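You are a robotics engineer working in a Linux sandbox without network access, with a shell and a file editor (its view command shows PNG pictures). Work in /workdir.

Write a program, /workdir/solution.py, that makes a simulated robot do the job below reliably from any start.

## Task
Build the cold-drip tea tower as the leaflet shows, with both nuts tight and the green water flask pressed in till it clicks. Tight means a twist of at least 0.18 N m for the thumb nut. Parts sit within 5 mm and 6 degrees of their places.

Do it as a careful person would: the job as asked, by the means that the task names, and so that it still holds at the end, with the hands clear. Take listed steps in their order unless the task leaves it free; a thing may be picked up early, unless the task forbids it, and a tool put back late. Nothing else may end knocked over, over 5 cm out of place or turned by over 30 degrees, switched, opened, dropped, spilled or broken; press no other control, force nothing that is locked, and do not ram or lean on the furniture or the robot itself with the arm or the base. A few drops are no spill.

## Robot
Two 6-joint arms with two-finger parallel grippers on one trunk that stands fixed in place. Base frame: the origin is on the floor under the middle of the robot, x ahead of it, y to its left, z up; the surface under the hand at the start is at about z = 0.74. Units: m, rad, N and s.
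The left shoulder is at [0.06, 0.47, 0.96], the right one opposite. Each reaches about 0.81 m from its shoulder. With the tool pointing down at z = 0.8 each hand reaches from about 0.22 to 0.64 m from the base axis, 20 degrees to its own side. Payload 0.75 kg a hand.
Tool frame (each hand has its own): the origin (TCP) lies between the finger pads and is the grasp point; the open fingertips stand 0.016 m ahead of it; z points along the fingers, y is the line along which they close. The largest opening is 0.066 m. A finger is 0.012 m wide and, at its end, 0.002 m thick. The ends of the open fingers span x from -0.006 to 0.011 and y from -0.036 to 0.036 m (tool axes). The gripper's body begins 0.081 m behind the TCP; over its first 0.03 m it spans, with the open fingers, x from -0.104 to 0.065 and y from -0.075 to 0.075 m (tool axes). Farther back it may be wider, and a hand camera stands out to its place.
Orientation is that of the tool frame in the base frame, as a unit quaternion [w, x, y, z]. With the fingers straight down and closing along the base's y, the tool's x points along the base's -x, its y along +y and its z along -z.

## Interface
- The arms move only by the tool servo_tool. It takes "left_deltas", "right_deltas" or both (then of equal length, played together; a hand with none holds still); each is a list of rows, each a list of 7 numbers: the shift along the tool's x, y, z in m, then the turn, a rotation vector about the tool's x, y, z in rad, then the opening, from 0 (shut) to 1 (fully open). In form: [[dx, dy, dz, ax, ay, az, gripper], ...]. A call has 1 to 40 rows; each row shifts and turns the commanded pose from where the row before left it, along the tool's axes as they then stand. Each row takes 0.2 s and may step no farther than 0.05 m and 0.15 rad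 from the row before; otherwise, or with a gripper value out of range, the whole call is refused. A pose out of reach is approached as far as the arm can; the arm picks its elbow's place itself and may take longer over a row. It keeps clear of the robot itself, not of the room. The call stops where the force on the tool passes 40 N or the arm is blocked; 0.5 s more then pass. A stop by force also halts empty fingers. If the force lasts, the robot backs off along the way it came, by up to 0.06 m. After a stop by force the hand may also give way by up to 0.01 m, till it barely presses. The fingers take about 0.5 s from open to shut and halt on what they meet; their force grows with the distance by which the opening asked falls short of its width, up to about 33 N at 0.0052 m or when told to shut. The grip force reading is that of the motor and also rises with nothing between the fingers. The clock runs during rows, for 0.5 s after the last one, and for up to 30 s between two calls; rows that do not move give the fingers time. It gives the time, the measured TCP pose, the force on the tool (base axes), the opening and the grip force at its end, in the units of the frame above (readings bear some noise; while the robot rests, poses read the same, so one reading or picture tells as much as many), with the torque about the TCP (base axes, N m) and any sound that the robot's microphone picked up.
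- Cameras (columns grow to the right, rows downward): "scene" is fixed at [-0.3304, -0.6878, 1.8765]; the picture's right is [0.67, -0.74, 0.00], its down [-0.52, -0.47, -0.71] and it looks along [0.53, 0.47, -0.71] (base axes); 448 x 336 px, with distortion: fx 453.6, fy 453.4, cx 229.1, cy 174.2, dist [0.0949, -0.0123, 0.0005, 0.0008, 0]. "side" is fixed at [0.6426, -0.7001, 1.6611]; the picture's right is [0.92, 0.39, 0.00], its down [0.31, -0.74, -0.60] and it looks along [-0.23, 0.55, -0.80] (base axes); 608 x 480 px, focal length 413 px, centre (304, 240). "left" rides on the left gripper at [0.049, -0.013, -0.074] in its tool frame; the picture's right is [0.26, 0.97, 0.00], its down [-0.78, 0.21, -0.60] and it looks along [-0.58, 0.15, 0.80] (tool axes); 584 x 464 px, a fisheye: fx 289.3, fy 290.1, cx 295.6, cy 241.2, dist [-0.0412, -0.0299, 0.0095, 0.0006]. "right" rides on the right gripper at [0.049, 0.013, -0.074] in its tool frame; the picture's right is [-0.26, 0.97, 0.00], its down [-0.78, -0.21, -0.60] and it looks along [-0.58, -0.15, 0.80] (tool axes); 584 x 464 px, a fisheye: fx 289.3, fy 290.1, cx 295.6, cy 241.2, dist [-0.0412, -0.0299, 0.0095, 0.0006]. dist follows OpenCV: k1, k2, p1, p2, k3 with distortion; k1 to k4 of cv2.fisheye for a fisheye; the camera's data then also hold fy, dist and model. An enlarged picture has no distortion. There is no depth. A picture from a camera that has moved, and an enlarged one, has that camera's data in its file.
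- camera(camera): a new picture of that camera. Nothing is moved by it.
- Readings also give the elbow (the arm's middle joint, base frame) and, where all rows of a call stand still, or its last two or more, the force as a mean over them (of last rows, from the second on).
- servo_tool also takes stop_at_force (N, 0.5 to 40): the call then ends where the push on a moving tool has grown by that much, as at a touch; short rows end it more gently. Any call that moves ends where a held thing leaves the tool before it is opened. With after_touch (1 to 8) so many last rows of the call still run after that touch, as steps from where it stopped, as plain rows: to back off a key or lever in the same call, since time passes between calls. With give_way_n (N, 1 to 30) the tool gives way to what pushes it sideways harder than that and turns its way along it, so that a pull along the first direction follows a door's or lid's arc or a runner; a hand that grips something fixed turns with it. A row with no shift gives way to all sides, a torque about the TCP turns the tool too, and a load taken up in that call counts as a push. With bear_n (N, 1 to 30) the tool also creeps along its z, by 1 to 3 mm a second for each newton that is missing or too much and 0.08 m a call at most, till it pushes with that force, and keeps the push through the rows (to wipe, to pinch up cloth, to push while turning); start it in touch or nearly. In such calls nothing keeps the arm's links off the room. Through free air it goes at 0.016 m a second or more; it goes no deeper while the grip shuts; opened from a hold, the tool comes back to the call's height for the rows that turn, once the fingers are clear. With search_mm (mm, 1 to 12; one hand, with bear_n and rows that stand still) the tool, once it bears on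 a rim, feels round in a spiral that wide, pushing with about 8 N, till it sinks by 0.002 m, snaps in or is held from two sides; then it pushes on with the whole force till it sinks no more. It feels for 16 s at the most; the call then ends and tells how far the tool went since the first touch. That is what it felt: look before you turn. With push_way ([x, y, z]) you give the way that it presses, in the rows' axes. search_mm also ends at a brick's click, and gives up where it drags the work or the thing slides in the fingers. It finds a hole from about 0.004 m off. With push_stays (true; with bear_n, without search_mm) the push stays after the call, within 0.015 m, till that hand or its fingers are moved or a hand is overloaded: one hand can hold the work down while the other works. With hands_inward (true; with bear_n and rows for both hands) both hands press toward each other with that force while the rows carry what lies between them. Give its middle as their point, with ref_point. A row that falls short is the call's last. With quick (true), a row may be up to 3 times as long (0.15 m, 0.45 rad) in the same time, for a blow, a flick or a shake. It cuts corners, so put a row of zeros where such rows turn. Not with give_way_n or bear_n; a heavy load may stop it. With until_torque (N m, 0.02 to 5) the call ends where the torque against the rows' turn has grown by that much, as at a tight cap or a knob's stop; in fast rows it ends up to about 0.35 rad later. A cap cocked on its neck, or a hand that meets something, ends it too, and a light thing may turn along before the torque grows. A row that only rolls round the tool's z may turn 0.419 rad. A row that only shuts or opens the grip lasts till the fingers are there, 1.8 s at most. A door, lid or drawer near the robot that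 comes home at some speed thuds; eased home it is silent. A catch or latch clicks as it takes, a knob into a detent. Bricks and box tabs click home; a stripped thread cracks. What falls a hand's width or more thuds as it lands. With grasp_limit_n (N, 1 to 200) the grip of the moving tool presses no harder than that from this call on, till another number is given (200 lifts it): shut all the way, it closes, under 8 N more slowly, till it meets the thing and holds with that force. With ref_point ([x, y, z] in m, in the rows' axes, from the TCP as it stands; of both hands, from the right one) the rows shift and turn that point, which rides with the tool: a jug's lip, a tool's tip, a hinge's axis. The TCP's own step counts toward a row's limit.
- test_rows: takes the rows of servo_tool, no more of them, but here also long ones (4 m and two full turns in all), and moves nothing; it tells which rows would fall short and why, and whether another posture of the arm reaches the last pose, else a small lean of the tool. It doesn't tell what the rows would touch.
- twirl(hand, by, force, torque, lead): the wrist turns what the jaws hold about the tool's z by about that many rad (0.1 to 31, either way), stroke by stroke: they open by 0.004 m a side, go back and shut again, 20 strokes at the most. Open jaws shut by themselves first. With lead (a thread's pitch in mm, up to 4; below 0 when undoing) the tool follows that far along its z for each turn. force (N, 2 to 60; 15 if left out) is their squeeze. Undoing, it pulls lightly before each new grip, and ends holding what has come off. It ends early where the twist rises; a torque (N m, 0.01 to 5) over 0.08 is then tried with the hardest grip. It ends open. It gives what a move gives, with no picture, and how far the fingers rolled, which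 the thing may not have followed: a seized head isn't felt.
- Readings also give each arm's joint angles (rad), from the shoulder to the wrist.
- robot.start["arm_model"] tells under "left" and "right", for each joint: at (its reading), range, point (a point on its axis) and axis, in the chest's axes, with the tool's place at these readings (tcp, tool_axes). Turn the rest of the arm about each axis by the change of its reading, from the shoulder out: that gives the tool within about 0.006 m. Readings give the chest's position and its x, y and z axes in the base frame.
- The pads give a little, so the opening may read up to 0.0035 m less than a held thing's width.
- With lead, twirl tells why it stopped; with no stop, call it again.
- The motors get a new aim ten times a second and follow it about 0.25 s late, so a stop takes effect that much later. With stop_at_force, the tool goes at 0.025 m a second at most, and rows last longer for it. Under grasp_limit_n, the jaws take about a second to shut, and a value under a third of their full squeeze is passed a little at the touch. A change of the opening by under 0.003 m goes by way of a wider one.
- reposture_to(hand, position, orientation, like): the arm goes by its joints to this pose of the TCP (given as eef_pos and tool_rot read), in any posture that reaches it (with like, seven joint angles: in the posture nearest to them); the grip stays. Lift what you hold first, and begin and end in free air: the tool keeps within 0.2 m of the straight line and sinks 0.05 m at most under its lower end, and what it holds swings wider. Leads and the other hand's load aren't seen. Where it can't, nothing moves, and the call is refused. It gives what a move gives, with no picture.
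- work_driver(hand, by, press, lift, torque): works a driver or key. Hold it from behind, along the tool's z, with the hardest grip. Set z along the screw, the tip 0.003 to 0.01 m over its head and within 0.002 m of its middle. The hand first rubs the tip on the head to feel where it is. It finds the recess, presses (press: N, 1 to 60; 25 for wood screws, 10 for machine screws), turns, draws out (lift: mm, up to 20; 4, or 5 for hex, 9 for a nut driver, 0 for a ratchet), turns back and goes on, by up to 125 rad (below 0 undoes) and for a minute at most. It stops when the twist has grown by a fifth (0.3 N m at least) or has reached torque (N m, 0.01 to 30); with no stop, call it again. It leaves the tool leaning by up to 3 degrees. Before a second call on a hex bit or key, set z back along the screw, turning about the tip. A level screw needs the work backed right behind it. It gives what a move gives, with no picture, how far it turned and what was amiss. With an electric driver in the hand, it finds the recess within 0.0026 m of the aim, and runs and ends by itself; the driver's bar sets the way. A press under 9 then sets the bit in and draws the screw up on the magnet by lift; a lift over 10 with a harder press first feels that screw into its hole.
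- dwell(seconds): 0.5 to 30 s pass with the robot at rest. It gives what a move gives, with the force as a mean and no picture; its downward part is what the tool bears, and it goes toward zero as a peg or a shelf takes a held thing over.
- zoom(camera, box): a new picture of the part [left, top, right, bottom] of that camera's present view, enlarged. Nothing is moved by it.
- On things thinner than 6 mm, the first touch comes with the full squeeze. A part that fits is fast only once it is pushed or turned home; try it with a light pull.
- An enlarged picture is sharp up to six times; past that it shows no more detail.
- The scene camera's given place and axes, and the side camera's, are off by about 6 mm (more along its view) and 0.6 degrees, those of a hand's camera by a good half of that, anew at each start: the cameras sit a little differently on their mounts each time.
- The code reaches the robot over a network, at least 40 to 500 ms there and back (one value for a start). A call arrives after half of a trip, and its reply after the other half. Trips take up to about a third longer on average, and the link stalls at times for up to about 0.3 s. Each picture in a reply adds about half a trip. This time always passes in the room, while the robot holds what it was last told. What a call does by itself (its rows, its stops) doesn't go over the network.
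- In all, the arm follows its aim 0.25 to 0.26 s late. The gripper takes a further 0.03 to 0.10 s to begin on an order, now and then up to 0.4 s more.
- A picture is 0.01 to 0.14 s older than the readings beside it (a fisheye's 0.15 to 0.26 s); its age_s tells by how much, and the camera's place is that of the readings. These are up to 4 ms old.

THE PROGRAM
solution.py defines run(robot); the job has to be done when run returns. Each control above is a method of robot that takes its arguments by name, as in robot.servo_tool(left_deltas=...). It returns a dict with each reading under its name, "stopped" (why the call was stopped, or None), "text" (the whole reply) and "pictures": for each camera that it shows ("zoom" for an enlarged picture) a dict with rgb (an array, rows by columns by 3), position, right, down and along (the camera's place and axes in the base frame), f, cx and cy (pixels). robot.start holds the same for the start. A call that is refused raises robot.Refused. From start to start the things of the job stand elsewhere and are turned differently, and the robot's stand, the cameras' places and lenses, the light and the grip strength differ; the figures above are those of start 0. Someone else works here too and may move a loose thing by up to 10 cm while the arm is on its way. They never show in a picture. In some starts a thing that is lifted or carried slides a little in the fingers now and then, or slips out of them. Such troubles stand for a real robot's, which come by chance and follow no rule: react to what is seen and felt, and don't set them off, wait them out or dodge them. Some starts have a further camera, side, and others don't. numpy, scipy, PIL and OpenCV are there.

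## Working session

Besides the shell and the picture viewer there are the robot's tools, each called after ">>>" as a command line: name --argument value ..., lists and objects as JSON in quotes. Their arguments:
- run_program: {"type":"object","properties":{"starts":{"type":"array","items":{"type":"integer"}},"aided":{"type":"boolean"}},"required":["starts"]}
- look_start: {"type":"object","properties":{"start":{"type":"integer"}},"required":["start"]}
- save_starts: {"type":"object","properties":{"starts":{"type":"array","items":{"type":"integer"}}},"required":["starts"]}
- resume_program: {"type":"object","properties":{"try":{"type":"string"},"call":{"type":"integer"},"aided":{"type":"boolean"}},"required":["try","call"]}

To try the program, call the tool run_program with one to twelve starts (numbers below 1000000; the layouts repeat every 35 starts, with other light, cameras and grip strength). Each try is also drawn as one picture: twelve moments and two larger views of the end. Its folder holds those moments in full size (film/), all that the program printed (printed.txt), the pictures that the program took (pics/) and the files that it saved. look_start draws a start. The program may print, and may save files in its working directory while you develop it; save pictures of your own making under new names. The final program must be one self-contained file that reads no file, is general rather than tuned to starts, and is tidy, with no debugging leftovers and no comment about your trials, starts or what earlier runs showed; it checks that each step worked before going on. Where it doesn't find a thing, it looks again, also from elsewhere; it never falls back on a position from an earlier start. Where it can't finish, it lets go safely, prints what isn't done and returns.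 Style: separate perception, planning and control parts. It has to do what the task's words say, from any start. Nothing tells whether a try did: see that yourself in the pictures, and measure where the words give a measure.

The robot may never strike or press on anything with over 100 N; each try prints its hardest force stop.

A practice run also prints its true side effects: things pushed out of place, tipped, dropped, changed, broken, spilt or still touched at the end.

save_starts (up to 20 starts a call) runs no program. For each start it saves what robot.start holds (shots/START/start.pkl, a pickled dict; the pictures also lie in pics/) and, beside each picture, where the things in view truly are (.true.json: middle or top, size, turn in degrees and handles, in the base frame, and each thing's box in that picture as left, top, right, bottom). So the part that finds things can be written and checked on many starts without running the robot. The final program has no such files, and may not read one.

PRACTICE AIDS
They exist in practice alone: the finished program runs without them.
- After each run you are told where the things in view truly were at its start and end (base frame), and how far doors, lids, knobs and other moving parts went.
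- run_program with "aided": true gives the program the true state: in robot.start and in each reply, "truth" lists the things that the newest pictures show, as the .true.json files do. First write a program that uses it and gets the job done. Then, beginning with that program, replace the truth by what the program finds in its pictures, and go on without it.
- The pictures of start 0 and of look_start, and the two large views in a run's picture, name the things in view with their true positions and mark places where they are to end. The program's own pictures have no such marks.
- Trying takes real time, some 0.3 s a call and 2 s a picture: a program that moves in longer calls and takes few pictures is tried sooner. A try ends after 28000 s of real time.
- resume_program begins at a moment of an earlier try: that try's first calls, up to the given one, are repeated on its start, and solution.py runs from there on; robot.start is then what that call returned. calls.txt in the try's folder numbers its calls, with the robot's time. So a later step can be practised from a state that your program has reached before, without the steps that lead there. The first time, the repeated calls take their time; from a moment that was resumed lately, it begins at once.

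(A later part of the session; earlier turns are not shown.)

```bash
cd /workdir; cat src/30_camera.py src/35_edges.py
```

```text
# ======================================================================================
# Perception: pictures
# ======================================================================================

class Station:
    """Where a hand's camera stood for some pictures, from both arms' readings at the time."""

    def __init__(self, own, other):
        self.chain, self.q, self.gap = own
        self.other = other
        self.update()

    def update(self):
        """Follows a change of the arm's calibration."""
        self.frame = self.chain.camera(self.q)

    @property
    def middle(self):
        return self.frame[:3, 3]

    def robot_pieces(self):
        """The solids of the robot that may be in the way."""
        return arm_pieces(self.chain, self.q, self.gap)[:4] + arm_pieces(*self.other)


class View:
    """A picture of a hand's camera, whole or enlarged."""

    def __init__(self, picture, station):
        self.rgb, self.station = picture["rgb"], station
        self.focal = np.array([picture["f"], picture.get("fy", picture["f"])])
        self.centre = np.array([picture["cx"], picture["cy"]]) - 0.5
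        self.fisheye = picture["dist"] if picture.get("model") == "fisheye" else None
        self.size = np.array(self.rgb.shape[1::-1])
        self.tone = cv2.GaussianBlur(np.log(self.rgb + np.float32(25)), (0, 0), 0.7)

    @property
    def frame(self):
        return self.station.frame

    @property
    def eye(self):
        return self.station.middle

    def _bent(self, angle):
        k, square = self.fisheye, angle * angle
        return angle * (1 + square * (k[0] + square * (k[1] + square * (k[2] + square * k[3]))))

    def pixels_of(self, local):
        """Pixels of points in the camera's frame."""
        if self.fisheye is None:
            flat = local[..., :2] / np.maximum(local[..., 2:], 1e-3)
        else:
            radius = length(local[..., :2])[..., None] + 1e-12
            angle = np.minimum(np.arctan2(radius, local[..., 2:]), 1.5)
            flat = local[..., :2] * self._bent(angle) / radius
        return flat * self.focal + self.centre

    def project(self, points):
        return self.pixels_of(within(self.frame, points))

    def slopes(self, points):
        """Pixels of points, and their change (n, 2, 3) with the points' places."""
        pixels = self.project(points)
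        return pixels, np.stack([(self.project(points + step) - pixels) / 1e-5
                                 for step in np.eye(3) * 1e-5], -1)

    def bearings(self, pixels):
        """Unit rays through pixels, in the camera's frame."""
        flat = (pixels - self.centre) / self.focal
        if self.fisheye is None:
            return unit(np.c_[flat, np.ones(len(flat))])
        table = np.linspace(0, 1.5, 600)
        angle = np.interp(length(flat), self._bent(table), table)
        return np.c_[unit(flat) * np.sin(angle)[:, None], np.cos(angle)]

    def shows(self, pixels, border=4):
        """Which pixels lie in the picture."""
        inside = ((pixels > border) & (pixels < self.size - 1 - border)).all(-1)
        if self.fisheye is not None:
            inside &= length(pixels - self.centre) < self.focal[0] - border
        return inside

    def free_pixels(self, border):
        """A mask of the picture, less the robot and a border round it."""
        free = self.shows(np.dstack(np.meshgrid(*map(np.arange, self.size))), 0).astype(np.uint8)
        for piece in self.station.robot_pieces():
            corners = within(self.frame, carry(piece.frame, piece.solid.corners))
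            local = np.linspace(corners[:, None], corners[None], 12).reshape(-1, 3)
            local = local[local[:, 2] > 0.3 * length(local)]
            if len(local) > 2:
                cv2.fillConvexPoly(free, cv2.convexHull(self.pixels_of(local).astype(np.int32)), 0)
        return cv2.erode(free, np.ones((2 * border + 1,) * 2, np.uint8))


# ======================================================================================
# Perception: self-calibration of the arms
# ======================================================================================

class Calibration:
    """Finds both arms' errors from what their cameras see of the still room."""

    def __init__(self, chains):
        self.chains = list(chains)
        self.width = len(Chain.ERROR_SPREAD)
        self.mean = np.zeros(self.width * len(self.chains))
        self.information = np.diag(np.tile(Chain.ERROR_SPREAD ** -2, len(self.chains)))

    def values(self):
        return np.concatenate([chain.errors for chain in self.chains])

    def shift(self, step, views):
        for chain, part in zip(self.chains, step.reshape(-1, self.width)):
            chain.errors = chain.errors + part
        for view in views:
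            view.station.update()

    def jacobian(self, station):
        """Twist of a camera for a change of each error of both arms."""
        result = np.zeros((6, len(self.mean)))
        first = self.chains.index(station.chain) * self.width
        result[:, first:first + self.width] = station.chain.camera_jacobian(station.q)
        return result

    def solve(self, views):
        """Calibrates; returns the least number of agreeing sightings that an arm has."""
        found = [self._features(view) for view in views]
        owner = np.concatenate([np.full(len(at), i) for i, (at, _) in enumerate(found)])
        rays = np.vstack([view.bearings(at) for view, (at, _) in zip(views, found)])
        pairs = self._matches([descriptors for _, descriptors in found])
        pairs = self._fit_pairs(views, owner, rays, pairs)
        seen = owner[self._fit_tracks(views, owner, rays, pairs)]
        return min(sum(views[i].station.chain is chain for i in seen) for chain in self.chains)

    @staticmethod
    def _features(view):
        grey = (np.sqrt(cv2.cvtColor(view.rgb, cv2.COLOR_RGB2GRAY) / 255) * 255).astype(np.uint8)
        sift = cv2.SIFT_create(1200, 3, 0.012, 10, 1.3, enable_precise_upscale=True)
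        keys, descriptors = sift.detectAndCompute(grey, view.free_pixels(16))
        if len(keys) < 2:
            return np.zeros((2, 2)), np.zeros((2, 128), np.float32)
        descriptors = np.sqrt(descriptors / (descriptors.sum(1, keepdims=True) + 1e-6))
        return np.array([key.pt for key in keys]), descriptors

    @staticmethod
    def _matches(descriptors):
        first = np.cumsum([0] + [len(d) for d in descriptors])
        pairs = []
        for i, j in itertools.combinations(range(len(descriptors)), 2):
            alike = descriptors[i] @ descriptors[j].T
            rows, best = np.arange(len(alike)), alike.argmax(1)
            top = alike[rows, best]
            mutual = alike.max(0)[best] == top
            alike[rows, best] = 0
            good = mutual & (1 - top < 0.6 * (1 - alike.max(1)))
            if good.sum() >= 15:
                pairs.append(np.c_[first[i] + rows[good], first[j] + best[good]])
        return np.vstack(pairs) if pairs else np.zeros((0, 2), int)

    def _state(self, views):
        poses = np.array([view.frame for view in views])
        return poses[:, :3, 3], poses[:, :3, :3], np.array([self.jacobian(v.station) for v in views])

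    def _fit_pairs(self, views, owner, rays, pairs):
        """Makes the two rays of each match meet; returns the matches for which they do."""
        i, j = owner[pairs.T]
        for tolerance in np.geomspace(0.1, 0.002, 22):
            places, axes, slopes = self._state(views)
            a, b = np.einsum("nij,nj->ni", axes[owner], rays)[pairs.T]
            line = places[j] - places[i]
            across_a, across_b, normal = np.cross(line, a), np.cross(line, b), np.cross(a, b)
            norm = np.hypot(length(across_a), length(across_b)) + 1e-3
            miss = (line * normal).sum(1) / norm
            by_line = normal - (miss / norm)[:, None] * (np.cross(a, across_a) + np.cross(b, across_b))
            rows = (np.einsum("nk,nkp->np", np.c_[-by_line, np.cross(across_b, a)], slopes[i])
                    + np.einsum("nk,nkp->np", np.c_[by_line, np.cross(b, across_a)], slopes[j]))
            rows /= norm[:, None]
            weighted = rows.T / (tolerance ** 2 + miss ** 2) / 4
            pull = weighted @ miss + self.information @ (self.values() - self.mean)
            self.shift(-np.linalg.solve(weighted @ rows + self.information, pull), views)
        return pairs[np.abs(miss) < 0.004]

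    def _fit_tracks(self, views, owner, rays, pairs):
        """Bundle adjustment; returns the features that agree with the result."""
        graph = sparse.coo_matrix((np.ones(len(pairs)), pairs.T), (len(rays),) * 2)
        label = connected_components(graph, directed=False)[1]
        used = np.flatnonzero(np.bincount(label)[label] >= 3)
        if len(used) < 30:
            return used
        track = np.unique(label[used], return_inverse=True)[1]
        gather = sparse.csr_matrix((np.ones(len(used)), (track, np.arange(len(used)))))
        owner, rays = owner[used], rays[used]

        def by_track(terms):
            return (gather @ terms.reshape(len(used), -1)).reshape(-1, *terms.shape[1:])

        places, axes, _ = self._state(views)
        ray = np.einsum("nij,nj->ni", axes[owner], rays)
        across = np.eye(3) * 1.000001 - ray[:, :, None] * ray[:, None]
        points = np.linalg.solve(by_track(across), by_track(across @ places[owner, :, None]))[..., 0]
        for tolerance in np.r_[np.geomspace(0.006, 0.0015, 8), [0.0015] * 4]:
            places, axes, slopes = self._state(views)
            sight = points[track] - places[owner]
            way = unit(sight)
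            miss = way - np.einsum("nij,nj->ni", axes[owner], rays)
            weight = (length(sight) > 0.08) / (0.003 * (1 + (length(miss) / tolerance) ** 2 / 2))
            by_point = (np.eye(3) - way[:, :, None] * way[:, None]) / length(sight)[:, None, None]
            by_camera = np.concatenate([-by_point, np.cross(np.eye(3), way[:, None])], 2)
            by_error = weight[:, None, None] * by_camera @ slopes[owner]
            by_point, weighted = weight[:, None, None] * by_point, weight[:, None] * miss
            spread = np.linalg.inv(by_track(by_point @ by_point) + np.eye(3))
            coupling = by_track(by_point @ by_error)
            point_pull = by_track(by_point @ weighted[..., None])
            flat, reduced = by_error.reshape(-1, len(self.mean)), spread @ coupling
            information = (self.information + flat.T @ flat
                           - np.einsum("nip,niq->pq", coupling, reduced))
            pull = (self.information @ (self.values() - self.mean) + flat.T @ weighted.ravel()
                    - np.einsum("nip,ni->p", reduced, point_pull[..., 0]))
            step = -np.linalg.solve(information, pull)
            points -= (spread @ point_pull)[..., 0] + reduced @ step
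            self.shift(step, views)
        self.mean, self.information = self.values(), information
        agree = length(miss) < 0.004
        self.landmarks = points[by_track(agree * 1.0) >= 4]
        return used[agree]


# ======================================================================================
# Perception: fitting parts to the edges in pictures
# ======================================================================================

class Outline:
    """The edges of one thing that one view should show."""

    FAINT = 0.008

    def __init__(self, thing, view, screens):
        self.thing, self.view = thing, view
        eye = within(thing.frame, view.eye)
        step = np.clip(5 * length(eye - thing.solid.middle) / view.focal[0], 2 * MM, 4 * MM)
        points, tangents = thing.solid.edges(eye, step)
        places = carry(thing.frame, points)
        keep = view.shows(view.project(places)) & (np.abs((unit(eye - points) * tangents).sum(1)) < 0.97)
        for screen in screens:
            if screen is not thing and keep.any() and self._may_hide(screen):
                keep[keep] = ~screen.hides(places[keep], view.eye, self._margin(screen))
        self.points, self.tangents = points[keep], tangents[keep]

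    @staticmethod
    def _margin(screen):
        return -0.2 * MM if isinstance(screen, Thing) else 1.0 * MM

    def _may_hide(self, screen):
        ways = np.array([screen.middle, self.thing.middle]) - self.view.eye
        reaches = np.array([screen.solid.reach, self.thing.solid.reach]) / length(ways)
        apart = np.arccos(np.clip(unit(ways[0]) @ unit(ways[1]), -1, 1))
        return reaches.max() > 1 or apart < np.arcsin(reaches).sum()

    def match(self, tolerance):
        """Looks across each edge point for the likeliest edge in the picture.

        Gives the points, the pixels by which they move across the edge for a shift, the
        pixels by which they miss, the tolerance in pixels and how clear the edges are.
        """
        places = carry(self.thing.frame, self.points)
        pixels, slopes = self.view.slopes(places)
        along = unit(np.einsum("nij,nj->ni", slopes, self.tangents @ self.thing.frame[:3, :3].T))
        across = along[:, ::-1] * [1, -1]
        rates = np.einsum("ni,nij->nj", across, slopes)
        spread = np.clip(tolerance * length(rates), 0.7, 24)
        reach = int(2.5 * spread.max()) + 3
        steps = np.arange(-reach, reach + 1)
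        line = pixels[:, None] + steps[:, None] * across[:, None]
        strip = np.mean([cv2.remap(self.view.tone, np.float32(line + aside * along[:, None]), None,
                                   cv2.INTER_LINEAR, borderMode=cv2.BORDER_REPLICATE)
                         for aside in (-2.4, -1.2, 0, 1.2, 2.4)], 0)
        contrast = length(strip[:, 2:] - strip[:, :-2]) / 2
        before, here, after = contrast[:, :-2], contrast[:, 1:-1], contrast[:, 2:]
        peak = (here > before) & (here >= after)
        offsets = steps[2:-2] + peak * (before - after) / (2 * np.minimum(before - 2 * here + after, -1e-6))
        clear = peak * here ** 2 / (here ** 2 + (1.5 * self.FAINT) ** 2)
        best = (clear * np.sqrt(here) * np.exp(-0.5 * (offsets / spread[:, None]) ** 2)).argmax(1)
        rows = np.arange(len(best))
        return places, rates, offsets[rows, best], spread, clear[rows, best]

    def support(self):
        """For each edge point, how well the picture bears it out: 0 to 1."""
        _, _, miss, spread, clear = self.match(0.6 * MM)
        return np.minimum(2 * clear, 1) * np.exp(-0.5 * (miss / spread) ** 2)


def outlines_of(things, views, screens):
    found = [Outline(thing, view, pieces + list(screens))
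             for view, pieces in ((view, view.station.robot_pieces()) for view in views) for thing in things
             if view.shows(view.project(carry(thing.frame, thing.solid.skin))).any()]
    return [outline for outline in found if len(outline.points) >= 6]


def support_of(thing, outlines):
    """The share of a thing's edge points that the pictures bear out, and their number."""
    shares = [outline.support() for outline in outlines if outline.thing is thing]
    return (np.concatenate(shares).mean(), sum(map(len, shares))) if shares else (0.0, 0)


class Fit:
    """Moves things and cameras, each within its spread, till edges and pictures agree.

    `spreads` gives for each thing and station that may move six standard deviations: of the
    shift of its middle and of its turn, in base axes.
    """

    def __init__(self, things, views, screens, spreads, calibration=None):
        self.things, self.views, self.screens, self.calibration = things, views, screens, calibration
        self.slots = {body: slice(6 * i, 6 * i + 6) for i, body in enumerate(spreads)}
        self.prior = np.diag(np.concatenate(list(spreads.values())) ** -2.0)
        self.moved = np.zeros(len(self.prior))
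        self.arms = slice(len(self.prior), None)
        if calibration:
            self.prior = block_diag(self.prior, calibration.information)
            self.moved = np.r_[self.moved, calibration.values() - calibration.mean]
        self.information, self.outlines = self.prior, []

    def solve(self, tolerance, finest=0.3 * MM):
        count = 3 + int(3 * np.log(tolerance / finest))
        for k, tolerance in enumerate(np.r_[np.geomspace(tolerance, finest, count), finest]):
            if k in (0, count // 2):
                self.outlines = outlines_of(self.things, self.views, self.screens)
            self._step(tolerance)
        return self

    def support(self, thing):
        return support_of(thing, self.outlines)

    def doubt(self, thing, point):
        """The standard deviations of the place of a point of a thing."""
        slot = self.slots[thing]
        lever = np.c_[np.eye(3), np.cross(np.eye(3), thing.middle - point)]
        return np.sqrt(np.diag(lever @ np.linalg.inv(self.information)[slot, slot] @ lever.T))

    def _step(self, tolerance):
        information, pull = self.prior.copy(), -self.prior @ self.moved
        for outline in self.outlines:
            thing, view = outline.thing, outline.view
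            places, rates, miss, spread, clear = outline.match(tolerance)
            rows = np.zeros((len(miss), len(pull)))
            by_camera = -np.c_[rates, np.cross(places - view.eye, rates)]
            if thing in self.slots:
                rows[:, self.slots[thing]] = np.c_[rates, np.cross(places - thing.middle, rates)]
            if view.station in self.slots:
                rows[:, self.slots[view.station]] = by_camera
            elif self.calibration:
                rows[:, self.arms] = by_camera @ self.calibration.jacobian(view.station)
            weighted = rows.T * (clear / (1 + (miss / spread) ** 2) ** 2 / spread ** 2 / 2)
            information += weighted @ rows
            pull += weighted @ miss
        step = np.linalg.solve(information, pull)
        self.information, self.moved = information, self.moved + step
        for body, slot in self.slots.items():
            pivot = pose(body.middle)
            body.frame = nudged(pivot, step[slot]) @ inverse(pivot) @ body.frame
        if self.calibration:
            self.calibration.shift(step[self.arms], self.views)


def spread_of(level, height, tilt, yaw):
    return np.array([level, level, height, tilt, tilt, yaw])


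# ======================================================================================
# Perception: finding parts on the table
# ======================================================================================

def tint_of(tone):
    return np.stack([tone[..., 0] - tone[..., 1], tone[..., 2] - tone[..., 1], tone[..., 1]], -1)


class Overview:
    """The table from above, as several views agree on it at each height."""

    CELL, LAYER, COARSE = 1.5 * MM, 3 * MM, 8

    def __init__(self, views, low, high):
        self.low = np.array(low, float)
        self.blocks = np.ceil(np.subtract(high, low) / self.CELL / self.COARSE).astype(int)
        self.views, self.layers = views, {}
        self.pictures = [np.dstack([view.tone - self._mat_tone(view, free), free])
                         for view, free in ((view, view.free_pixels(5)) for view in views)]

    @staticmethod
    def _mat_tone(view, free):
        spots = np.mgrid[0.28:0.7:0.01, -0.55:0.5:0.01, TABLE_Z:1].reshape(3, -1).T
        pixels = view.project(spots)
        columns, rows = pixels[view.shows(pixels)].astype(int).T
        tones = view.tone[rows, columns][free[rows, columns] > 0]
        return np.median(tones if len(tones) > 20 else view.tone.reshape(-1, 3), 0)

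    def layer(self, index):
        """The edges (as doubled directions) and the tint that the views show on one level."""
        if index not in self.layers:
            cells = (np.indices(self.blocks).transpose(1, 2, 0) + 0.5) * self.COARSE - 0.5
            spots = np.dstack([self.low + cells * self.CELL,
                               np.full(self.blocks, TABLE_Z + index * self.LAYER)])
            total = np.zeros((*self.blocks * self.COARSE, 6), np.float32)
            for view, picture in zip(self.views, self.pictures):
                self._add_view(total, view, picture, spots)
            mean = total[..., :5] / (total[..., 5:] + 0.05)
            edges = cv2.GaussianBlur(mean[..., :2], (0, 0), 0.7).view(np.complex64)
            self.layers[index] = edges, tint_of(mean[..., 2:])
        return self.layers[index]

    def _add_view(self, total, view, picture, spots):
        sight, pixels, n = view.eye - spots, view.project(spots), self.COARSE
        worth = np.clip(0.3 * sight[..., 2] / length(sight) ** 2, 0, 1) ** 2
        j, i, wide, high = cv2.boundingRect(np.uint8(view.shows(pixels, -10) & (worth > 0.03)))
        if not wide:
            return
        fine = cv2.resize(np.float32(np.dstack([pixels, worth])[i:i + high, j:j + wide]), None, fx=n, fy=n)
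        flat = cv2.remap(picture, fine[..., :2], None, cv2.INTER_LINEAR)
        weight = fine[..., 2] * cv2.erode(np.floor(flat[..., 3]), np.ones((3, 3)))
        dx, dy = (cv2.Sobel(flat, -1, *order, scale=1 / 8) for order in ((0, 1), (1, 0)))
        xx, yy, xy = (cv2.transform(a * b, np.ones((1, 4))) for a, b in ((dx, dx), (dy, dy), (dx, dy)))
        scale = weight / (cv2.dilate(xx + yy, np.ones((3, 3))) + 0.025 ** 2)
        total[i * n:(i + high) * n, j * n:(j + wide) * n] += cv2.merge(
            [(xx - yy) * scale, 2 * xy * scale] + [plane * weight for plane in cv2.split(flat)])

    def candidates(self, kind, rest, count):
        """The likeliest places of a part that lies on the table as `rest` has it, with scores.

        A guess is a cell and a turn. Coarse guesses are sifted by tint, then by edges too;
        the best of them are refined.
        """
        period = kind.period if abs(rest[2, 2]) > 0.99 else 2 * np.pi
        yaws = np.linspace(0, period, int(period * kind.shape.reach / (3 * MM)) + 1, endpoint=False)
        body, shape = Thing(kind, rest), (*self.blocks * self.COARSE, len(yaws))
        top = self._top_of(body)
        likeness = {index: tint_likeness(kind, self.layer(index)[1]) for index in set(self._levels(top))}
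        near = cv2.blur(np.float32(np.max(list(likeness.values()), 0)), (35, 35))[::3, ::3]
        cells = np.argwhere(near >= min(0.06 + kind.shape.reach, near.max())) * 3
        guesses = np.vstack([np.c_[cells, np.full(len(cells), k)] for k in range(0, len(yaws), 2)])
        guesses = guesses[np.argsort(-self._tint_score(guesses, yaws, top[::4], likeness))[:80000]]

        def judged(guesses):
            return (self._edge_score(guesses, yaws, body)
                    * (0.15 + self._tint_score(guesses, yaws, top, likeness)))

        guesses = guesses[np.argsort(-judged(guesses))[:2000]]
        around = np.argwhere(np.ones((3, 3, min(3, len(yaws))))) - 1
        guesses = (guesses[:, None] + around).reshape(-1, 3) % shape
        score = judged(guesses)
        found = []
        for _ in range(count):
            best = guesses[score.argmax()]
            place = pose([*self.low + best[:2] * self.CELL, TABLE_Z], about_z(yaws[best[2]]))
            found.append((score.max(), Thing(kind, place @ rest)))
            score[length(guesses[:, :2] - best[:2]) * self.CELL < 24 * MM] = -1
        return found

    @staticmethod
    def _top_of(body):
        """Some points of a body that show from above."""
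        skin = carry(body.frame, body.solid.skin)
        low, high = skin.min(0), skin.max(0)
        columns = np.mgrid[low[0]:high[0]:11j, low[1]:high[1]:9j, high[2]:0:-MM]
        columns = columns.reshape(3, 99, -1).transpose(1, 2, 0)
        depth = body.distance(columns)
        solid = depth.min(1) < -0.7 * MM
        return columns[solid, (depth[solid] < 0).argmax(1)]

    def _levels(self, points):
        return np.rint(points[:, 2] / self.LAYER).astype(int)

    def _cells(self, guesses, yaws, point):
        """Flat indices of the cells on which each guess puts a point of the part."""
        turned, width = complex(*point[:2]) * np.exp(1j * yaws) / self.CELL, self.blocks[1] * self.COARSE
        shifts = (np.rint(turned.real) * width + np.rint(turned.imag)).astype(int)
        return guesses[:, 0] * width + guesses[:, 1] + shifts[guesses[:, 2]]

    def _tint_score(self, guesses, yaws, points, likeness):
        return sum(likeness[level].take(self._cells(guesses, yaws, point), mode="clip")
                   for point, level in zip(points, self._levels(points))) / len(points)

    def _edge_score(self, guesses, yaws, body):
        points, tangents = body.edges(np.array([1e-3, 0, 5]), max(body.solid.reach / 14, 3 * MM))
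        flat = np.abs(tangents[:, 2]) < 0.5
        total = 0
        for point, tangent, level in zip(points[flat], tangents[flat], self._levels(points[flat])):
            edges = self.layer(level)[0].take(self._cells(guesses, yaws, point), mode="clip")
            total -= (edges * np.exp(-2j * (heading(tangent) + yaws))[guesses[:, 2]]).real
        return total / flat.sum()


def tint_likeness(kind, tint):
    spread = np.r_[0.04 + 0.25 * np.abs(kind.tint[:2]) + 0.05 * length(kind.tint[:2]), 0.35]
    return np.exp(-0.5 * (((tint - kind.tint) / spread) ** 2).sum(-1))
```

```bash
cd /workdir; cat src/40_scene.py src/50_plan.py
```

```text
# ======================================================================================
# Perception: what stands where
# ======================================================================================

TABLE_AREA = np.array([[0.2, -0.72], [0.9, 0.66]])
ON_TABLE = spread_of(10 * MM, 0.1 * MM, 0.001, 0.2)
ON_TOWER = spread_of(1 * MM, 0.5 * MM, 0.006, 0.01)
IN_HAND = spread_of(3 * MM, 3 * MM, 0.04, 0.03)
CAMERA_PLAY = spread_of(1 * MM, 1 * MM, 0.003, 0.003)


def play_of(views):
    return {view.station: CAMERA_PLAY for view in views}


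def best_views(thing, views, count):
    def worth(view):
        shown = view.shows(view.project(carry(thing.frame, thing.solid.skin))).mean()
        return shown / length(view.eye - thing.middle)
    return [view for view in sorted(views, key=worth)[-count:] if worth(view) > 0]


def gap_between(first, second):
    return second.distance(carry(first.frame, first.solid.skin)).min()


class Scene:
    """The parts found so far, and the leaflet, which is in the arms' way."""

    def __init__(self, chains):
        self.calibration = Calibration(chains)
        self.things, self.built = [], []
        self.furniture = [Placed(PLATFORM, pose()),
                          Placed(box((200, 1000), (-800, 800), (700, 840)), pose())]

    def all_of(self, kind):
        return [thing for thing in self.things if thing.kind is kind]

    def missing(self):
        return [kind for kind, count in STOCK.items() for _ in range(count - len(self.all_of(kind)))]

    def take_stock(self, views):
        """Calibrates the arms and finds the parts, both from the same views."""
        self.calibration.solve(views)
        for _ in range(2):
            if self.missing() and self.search(views, *TABLE_AREA):
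                spreads = dict.fromkeys(self.things, ON_TABLE)
                Fit(self.things, views, self.things, spreads, self.calibration).solve(2 * MM)
        self.furniture[1:] = [self._leaflet(self.calibration.landmarks)]

    def search(self, views, low, high):
        """Looks for the missing parts in an area of the table; returns those it finds."""
        overview, found = Overview(views, low, high), []
        guesses = [guess for kind in dict.fromkeys(self.missing())
                   for guess in overview.candidates(kind, kind.rest, 3 * STOCK[kind])]
        for score, thing in sorted(guesses, key=lambda guess: -guess[0]):
            if (score > 0.15 and thing.kind in self.missing()
                    and all(min(gap_between(thing, other), gap_between(other, thing)) > -0.5 * MM
                            for other in self.things)
                    and self.confirm(thing, best_views(thing, views, 6))):
                self.things.append(thing)
                found.append(thing)
        return found

    def confirm(self, thing, views):
        """Measures a part on the table anew; tells whether it is there."""
        before = thing.frame
        Fit([thing], views, self.things, {thing: ON_TABLE}).solve(2.5 * MM, 1 * MM)
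        share, points = Fit([thing], views, self.things,
                            {thing: ON_TABLE, **play_of(views)}).solve(1 * MM).support(thing)
        for view in views:
            view.station.update()
        if share < 0.45 or points < 20:
            thing.frame = before
        return thing.frame is not before

    def measure_at_tower(self, thing, views, pivot):
        """Measures a part at the tower against what is built; tells how well it shows."""
        self.track(thing, [view for view in views if view.fisheye is not None], pivot)
        others = [other for other in self.built if other is not thing]
        spreads = {thing: IN_HAND, **dict.fromkeys(others[1:], ON_TOWER), **play_of(views)}
        return Fit([thing] + others, views, self.things, spreads).solve(1.5 * MM).support(thing)[0]

    def track(self, thing, views, pivot):
        """Finds a part again that may have slid or swung about the y axis of `pivot`."""
        expected, random, best = thing.frame, np.random.default_rng(0), (-1, None)
        for attempt in range(24):
            slip = random.normal(0, [4 * MM, MM, 4 * MM, 0.05, 0.15, 0.05]) * np.sqrt(attempt / 8)
            thing.frame = pivot @ nudged(pose(), slip) @ inverse(pivot) @ expected
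            Fit([thing], views, self.things, {thing: 2 * IN_HAND}).solve(3 * MM, 1 * MM)
            fit = Fit([thing], views, self.things, {thing: IN_HAND, **play_of(views)}).solve(0.8 * MM, 0.5 * MM)
            best = max(best, (fit.support(thing)[0], thing.frame), key=lambda found: found[0])
            for view in views:
                view.station.update()
            if best[0] > 0.75 - 0.012 * attempt:
                break
        thing.frame = best[1]

    @staticmethod
    def _leaflet(landmarks):
        """A block behind the leaning plane on which most of the high landmarks lie."""
        points = landmarks[(np.abs(landmarks - [0.8, 0.1, 0.92]) < [0.25, 0.6, 0.13]).all(1)]
        if len(points) < 20:
            return Placed(box((680, 1000), (-150, 500), (740, 1040)), pose())
        trios = points[np.random.default_rng(0).integers(len(points), size=(200, 3))]
        normals = unit(np.cross(trios[:, 1] - trios[:, 0], trios[:, 2] - trios[:, 0]))
        close = np.abs(((points - trios[:, :1]) * normals[:, None]).sum(2)) < 4 * MM
        points = points[close[(close.sum(1) * (length(normals) > 0.9)).argmax()]]
        normal = np.linalg.svd(points - points.mean(0), full_matrices=False)[2][2]
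        normal *= np.sign(normal[0])
        across = unit(np.cross(UP, normal))
        frame = pose(points.mean(0), np.c_[normal, across, np.cross(normal, across)])
        local = within(frame, points) / MM
        return Placed(box((-2, 150), (local[:, 1].min() - 25, local[:, 1].max() + 25),
                          (-300, local[:, 2].max() + 25)), frame)


# ======================================================================================
# Planning: the leaflet's steps and the ways to hold each part
# ======================================================================================

class Setback(Exception):
    """Something did not go as planned; the step has to be tried again."""


class Step(NamedTuple):
    """A part goes onto a `support`: its foot comes `height` mm above the support's foot
    and `aside` mm along the plinth from the middle, after `depth` mm of sliding in
    and, before that, `lead_in` mm of passing over something loosely."""

    kind: Kind
    support: Kind
    height: float
    depth: float
    aside: float = 0
    lead_in: float = 0


STEPS = (
    Step(POST, PLINTH, 8, 22, POST_OFFSET),
    Step(POST, PLINTH, 8, 22, -POST_OFFSET),
    Step(CARAFE, PLINTH, 25, 5),
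    Step(FUNNEL, CARAFE, 77, 8),
    Step(SQUARE_SHELF, POST, 133, 118, lead_in=26),
    Step(CHAMBER, SQUARE_SHELF, 2, 10),
    Step(SIEVE, CHAMBER, 27, 48),
    Step(TEA_BALL, SIEVE, 53, 5),
    Step(SPREADER, SIEVE, 52, 6),
    Step(ROUND_SHELF, POST, 251, 26),
    Step(NUT, POST, 274, 3, POST_OFFSET),
    Step(NUT, POST, 274, 3, -POST_OFFSET),
    Step(DRIPPER, ROUND_SHELF, -4, 16),
    Step(FLASK, DRIPPER, 25, 15),
    Step(LID, FLASK, 81, 7))


class Grasp(NamedTuple):
    """The tool's pose in a part's frame, the width held, and how much it is disliked."""

    frame: np.ndarray
    width: float
    cost: float


def grasps(width, spots, tilts, azimuths=(0,), pad=9):
    """Grasps with the point `pad` mm ahead of the TCP at each (x, z, cost) of a part."""
    return [Grasp(pose(np.array([x, 0, z]) * MM, aimed(np.radians(azimuth), np.radians(tilt)))
                  @ pose(np.array([-3, 0, -pad]) * MM), width * MM, cost)
            for x, z, cost in spots for tilt in tilts for azimuth in azimuths]


ANY_TILT = range(-90, 91, 10)
STEEP_TILT = range(-50, 51, 10)
GRASPS = {
    POST: grasps(22, [(0, 112, 0), (0, 85, 0.3), (0, 60, 0.8)], range(-130, 131, 10)),
    CARAFE: grasps(50, [(0, 77, 0)], ANY_TILT),
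    FUNNEL: grasps(54, [(0, 14, 0)], ANY_TILT),
    SQUARE_SHELF: grasps(56, [(-x, 10, 0) for x in (60, 68, 76)], (30, 40, 45, 50, 55), pad=11),
    CHAMBER: grasps(54, [(0, 58, 0)], ANY_TILT),
    SIEVE: grasps(54, [(0, 56, 0)], ANY_TILT, pad=11),
    TEA_BALL: grasps(27, [(0, 14, 0)], STEEP_TILT, pad=11),
    SPREADER: grasps(52, [(0, 14, 0)], ANY_TILT, pad=11),
    ROUND_SHELF: grasps(56, [(-x, 10, x / 60) for x in (0, 20, 40, 60, 76)], STEEP_TILT, pad=11),
    NUT: grasps(27.5, [(0, 11, 0)], ANY_TILT, pad=11),
    DRIPPER: grasps(44, [(0, 31, 0)], ANY_TILT, [a + b for a in (90, 270) for b in range(-45, 46, 15)]),
    FLASK: grasps(60, [(0, 68, 0)], ANY_TILT),
    LID: grasps(16, [(0, 23, 0)], STEEP_TILT, pad=11)}


def opening_for(width):
    return min(width + 20 * MM, FULL_GAP)


def lookalikes(kind, frame):
    """The poses in which a part looks the same as in `frame`."""
    angles = np.arange(0, 2 * np.pi - 0.01, kind.period or np.pi / 12)
    return frame @ np.array([pose(rotation=about_z(angle)) for angle in angles])


# ======================================================================================
# Planning: room for the arms
# ======================================================================================

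def strain(q):
    """How awkward postures are for fine work; infinite where they are unfit for it."""
    room = np.concatenate([np.minimum(q - JOINT_LOW, JOINT_HIGH - q) - 0.05,
                           (q[..., 2:3] - 0.45) / 2, (np.abs(q[..., 4:5]) - 0.22) / 2], -1)
    cost = np.exp(-room / 0.12).sum(-1) + 0.06 * (q[..., [3, 5]] ** 2).sum(-1) + 0.3 * (q[..., 4] < 0)
    return np.where((room > 0).all(-1), cost, np.inf)


@functools.cache
def skin_of(solid, step):
    return solid.skin(step)


class Clearance:
    """Tells how much room one arm, and what it holds, has to spare among obstacles."""

    PLENTY = 30 * MM

    def __init__(self, chain, gap, obstacles, load=None, floor=TABLE_Z):
        self.chain, self.obstacles, self.floor = chain, list(obstacles), floor
        self.middles = np.array([obstacle.middle for obstacle in self.obstacles])
        self.reaches = np.array([obstacle.solid.reach for obstacle in self.obstacles])
        skins = [carry(piece.frame, skin_of(piece.solid, (7 if k < 4 else 12) * MM))
                 for k, piece in enumerate(hand_pieces(chain.side, gap))]
        self.hand = np.vstack(skins)
        self.margins = np.interp(self.hand[:, 2], [-0.16, -0.08, 0], np.array([10, 4, 0.5]) * MM)
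        if load is not None:
            self.hand = np.vstack([self.hand, carry(load.frame, load.solid.skin)])
            self.margins = np.r_[self.margins, np.zeros(len(load.solid.skin))]
        self.limb = skin_of(ARM_PIECE, 24 * MM)
        self.margins = np.r_[self.margins, np.full(len(self.limb), 12 * MM)]

    def at(self, q):
        points = np.vstack([carry(self.chain.tool(q), self.hand),
                            carry(self.chain.limbs(q)[0], self.limb)])
        room = min(self.PLENTY, (points[:, 2] - self.floor - self.margins).min())
        near = cdist(self.middles, points) < self.reaches[:, None] + self.PLENTY
        for k in np.flatnonzero(near.any(1)):
            room = min(room, (self.obstacles[k].distance(points[near[k]]) - self.margins[near[k]]).min())
        return room

    def path(self, start, goal):
        """Postures that lead from `start` to `goal` with room to spare."""
        ends = np.array([start, goal])
        allowed = np.array([self.at(start), self.at(goal)]) - 2 * MM

        def travel(a, b):
            return length((b - a) * [0.6, 0.6, 0.45, 0.15, 0.2, 0.1])

        def free(a, b, room):
            count = int(travel(a, b) / 0.02) + 2
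            shares = np.linspace(0, 1, count)[np.argsort((np.arange(count) * 0.618 + 0.5) % 1)]
            return all(self.at(q) >= min(room, *(allowed + 0.15 * travel(ends, q)))
                       for q in a + shares[:, None] * (b - a))

        for room, count in ((20 * MM, 60), (12 * MM, 250)):
            stops = self._detours(start, goal, count)
            stops = np.vstack([ends] + [q for q in stops if self.at(q) >= room])
            cost, checked = travel(stops[:, None], stops) + 0.03, set()
            for _ in range(6 * count):
                total, previous = dijkstra(cost, indices=1, return_predecessors=True)
                if np.isinf(total[0]):
                    break
                route = [0]
                while route[-1] != 1:
                    route.append(previous[route[-1]])
                for a, b in itertools.pairwise(route):
                    if (a, b) not in checked and not free(stops[a], stops[b], room):
                        cost[a, b] = cost[b, a] = 0
                        break
                    checked.add((a, b))
                else:
                    return stops[route[1:]]
        raise Setback(f"the {self.chain.side} arm has no free path")

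    def _detours(self, start, goal, count):
        """Postures above and behind both ends, and scattered between them."""
        random, stops = np.random.default_rng(count), []
        for q in (start, goal):
            tool = self.chain.tool(q)
            stops += [self.chain.joints(raised(tool, up) @ pose((0, 0, -back)), q[4] < 0)
                      for up in (0, 0.04, 0.1, 0.2) for back in (0, 0.05, 0.12) if up or back]
        between = start + np.clip(random.uniform(-0.2, 1.2, (count, 1)), 0, 1) * (goal - start)
        stops = np.vstack([stops, between + random.normal([0, -0.3, 0.1, 0, 0, 0], 0.3, (count, 6))])
        return stops[((stops > JOINT_LOW + 0.08) & (stops < JOINT_HIGH - 0.08)).all(1)
                     & (stops[:, 2] > 0.5) & (np.abs(stops[:, 4]) > 0.25) & (stops[:, 1] > -0.9)]


# ======================================================================================
# Planning: taking, setting down and watching
# ======================================================================================

class Stance(NamedTuple):
    """How an arm holds a part where it stands; it comes and goes by `rise` straight above."""

    cost: float
    side: str
    grasp: Grasp
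    part: np.ndarray
    flipped: bool
    rise: float

    @property
    def tool(self):
        return self.part @ self.grasp.frame


class Planner:
    def __init__(self, scene, chains):
        self.scene, self.chains = scene, chains

    def obstacles(self, *left_out):
        return self.scene.furniture + [thing for thing in self.scene.things if thing not in left_out]

    def seat(self, step):
        """The pose in which a step's part belongs, on the parts as they now stand."""
        plinth = self.scene.built[0].frame
        yaw = wrap(heading(plinth[:3, 0]) + np.pi / 2, np.pi) - np.pi / 2
        place = carry(pose(plinth[:3, 3], about_z(yaw)), np.array([step.aside, 0, step.height]) * MM)
        spots = np.array([carry(thing.frame, UP * step.height * MM) for thing in self.scene.built
                          if thing.kind is step.support])
        if step.support is POST and not step.aside:
            place, yaw = spots.mean(0), yaw + wrap(heading(spots[1] - spots[0]) - yaw, np.pi)
        elif step.support is not PLINTH:
            place = spots[length((spots - place)[:, :2]).argmin()]
        return pose(place, about_z(yaw))

    def stances(self, side, thing, grasp, frame, rise):
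        """The stances within an arm's reach for a part at `frame`, the easiest first."""
        parts = lookalikes(thing.kind, frame)
        tools = parts @ grasp.frame
        usable = (np.abs(tools[:, 2, 1]) < 0.14) & (tools[:, 2, 2] < 0.4)
        column = np.array([raised(tools[usable], height) for height in (0, rise / 2, rise)])
        found = [Stance(cost, side, grasp, part, flipped, rise) for flipped in (False, True)
                 for cost, part in zip(strain(self.chains[side].joints(column, flipped)).max(0),
                                       parts[usable]) if cost < np.inf]
        return sorted(found, key=lambda stance: stance.cost)

    def roomy(self, thing, stances):
        """The best of these stances, now with the cost of its crampedness; None if none fits."""
        best = None
        if stances:
            chain = self.chains[stances[0].side]
            clearance = Clearance(chain, opening_for(stances[0].grasp.width), self.obstacles(thing))
        for stance in stances:
            if best and stance.cost > best.cost - 0.3:
                break
            room = np.inf
            for height in np.linspace(0, stance.rise, 2 + int(stance.rise / 0.03)):
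                if room > 0:
                    q = chain.joints(raised(stance.tool, height), stance.flipped)
                    room = min(room, clearance.at(q))
            cost = stance.cost + np.exp(-room / (4 * MM))
            if room > 0 and (not best or cost < best.cost):
                best = stance._replace(cost=cost)
        return best

    @staticmethod
    def rise_over(thing, grasp, frame):
        """How far the hand must rise for its fingertips to be well above the part."""
        top = carry(frame, thing.solid.skin)[:, 2].max()
        return top - min(carry(frame @ grasp.frame, (3 * MM, 0, 9 * MM))[2], top) + 40 * MM

    def options(self, thing, frame, depth=0.0):
        """For each arm and grasp, the stances in reach for a part at `frame`."""
        return {(side, k): self.stances(side, thing, grasp, frame,
                                        depth + 25 * MM if depth else self.rise_over(thing, grasp, frame))
                for side in self.chains for k, grasp in enumerate(GRASPS[thing.kind])}

    def carry_between(self, thing, sources, targets, known):
        """The cheapest pair of stances with one grasp, and its cost."""
        def checked(stances):
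            if id(stances) not in known:
                known[id(stances)] = stances, self.roomy(thing, stances)
            return known[id(stances)][1]

        def least(key):
            return sources[key][0].cost + targets[key][0].cost + sources[key][0].grasp.cost

        best, tries = (np.inf, None, None), 0
        for key in sorted((key for key in sources if sources[key] and targets[key]), key=least):
            if least(key) > best[0] or tries > 8:
                break
            if (put := checked(targets[key])) and (take := checked(sources[key])):
                tries += 1
                if take.cost + put.cost + take.grasp.cost < best[0]:
                    best = take.cost + put.cost + take.grasp.cost, take, put
        return best

    def transfer(self, thing, step):
        """The next move of a part: stances to take and to put it, and whether that fits it.

        Where no arm can both take and fit it with ease, it is first set down elsewhere.
        """
        known = {}
        sources = self.options(thing, thing.frame)
        targets = self.options(thing, self.seat(step), (step.depth + step.lead_in) * MM)
        cost, take, put = self.carry_between(thing, sources, targets, known)
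        best, found = (cost - 3.0, take, put, True), 0
        for spot in self.free_spots(thing) if cost > 5.0 else ():
            between = self.options(thing, spot)
            onward = self.carry_between(thing, between, targets, known)[0]
            if onward < best[0]:
                cost, take, put = self.carry_between(thing, sources, between, known)
                found += cost < np.inf
                if onward + cost / 2 < best[0]:
                    best = onward + cost / 2, take, put, False
            if found >= 12:
                break
        if best[1] is None:
            raise Setback("no arm can take it")
        return best[1:]

    def free_spots(self, thing):
        """Poses on the table, clear of everything, where a part may be set down for a while."""
        kind, random = thing.kind, np.random.default_rng(0)
        guesses = random.uniform([0.27, -0.3, -np.pi], [0.52, 0.3, np.pi], (900 if kind.period else 150, 3))
        obstacles, count = self.obstacles(thing), 0
        for x, y, yaw in guesses[np.argsort(length(guesses[:, :2] - [0.35, 0]))]:
            spot = Thing(kind, pose((x, y, TABLE_Z), about_z(yaw)) @ kind.rest)
            if (count < 150 and carry(spot.frame, kind.shape.skin)[:, 0].min() > 0.25
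                    and all(gap_between(spot, other) > 20 * MM for other in obstacles)):
                count += 1
                yield spot.frame

    def viewpoint(self, side, gap, spots, obstacles, away_from=None):
        """A posture from which an arm's camera sees the spots well; None if there is none.

        It looks from another direction than the camera at `away_from` does.
        """
        chain, middle, random = self.chains[side], spots.mean(0), np.random.default_rng(1)
        nearest = 0.15 + 0.8 * length(spots - middle).max()
        low, high = [-np.pi, 0.15, nearest, -np.pi, -0.3], [np.pi, 1.1, nearest + 0.2, np.pi, 0.4]
        guesses = random.uniform(low, high, (4000, 5))
        angles = np.c_[guesses[:, 0], np.pi / 2 + guesses[:, 1], guesses[:, 3]]
        looks = Rotation.from_euler("ZYZ", angles)
        cameras = np.tile(pose(), (len(guesses), 1, 1))
        cameras[:, :3, 3] = middle - looks.apply(UP) * guesses[:, 2:3]
        cameras[:, :3, :3] = (looks * Rotation.from_euler("X", -guesses[:, 4:])).as_matrix()
        postures = chain.joints(cameras @ inverse(chain.eye()))
        cost = strain(postures) + 8 * (guesses[:, 2] - nearest) + 2 * (guesses[:, 1] - 0.55) ** 2
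        if away_from is not None:
            cost += 2 * np.cos(guesses[:, 0] - heading(middle - away_from)) ** 2
        clearance, best = Clearance(chain, gap, obstacles), (np.inf, None)
        for k in np.argsort(cost)[:250]:
            if cost[k] >= best[0]:
                break
            if clearance.at(postures[k]) >= 25 * MM:
                hidden = unit(within(cameras[k], spots))[:, 2] < 0.75
                for screen in obstacles + arm_pieces(chain, postures[k], gap)[:2]:
                    hidden |= screen.hides(spots, cameras[k, :3, 3], 0)
                if cost[k] + 4 * hidden.mean() < best[0]:
                    best = cost[k] + 4 * hidden.mean(), postures[k]
        return best[1]
```

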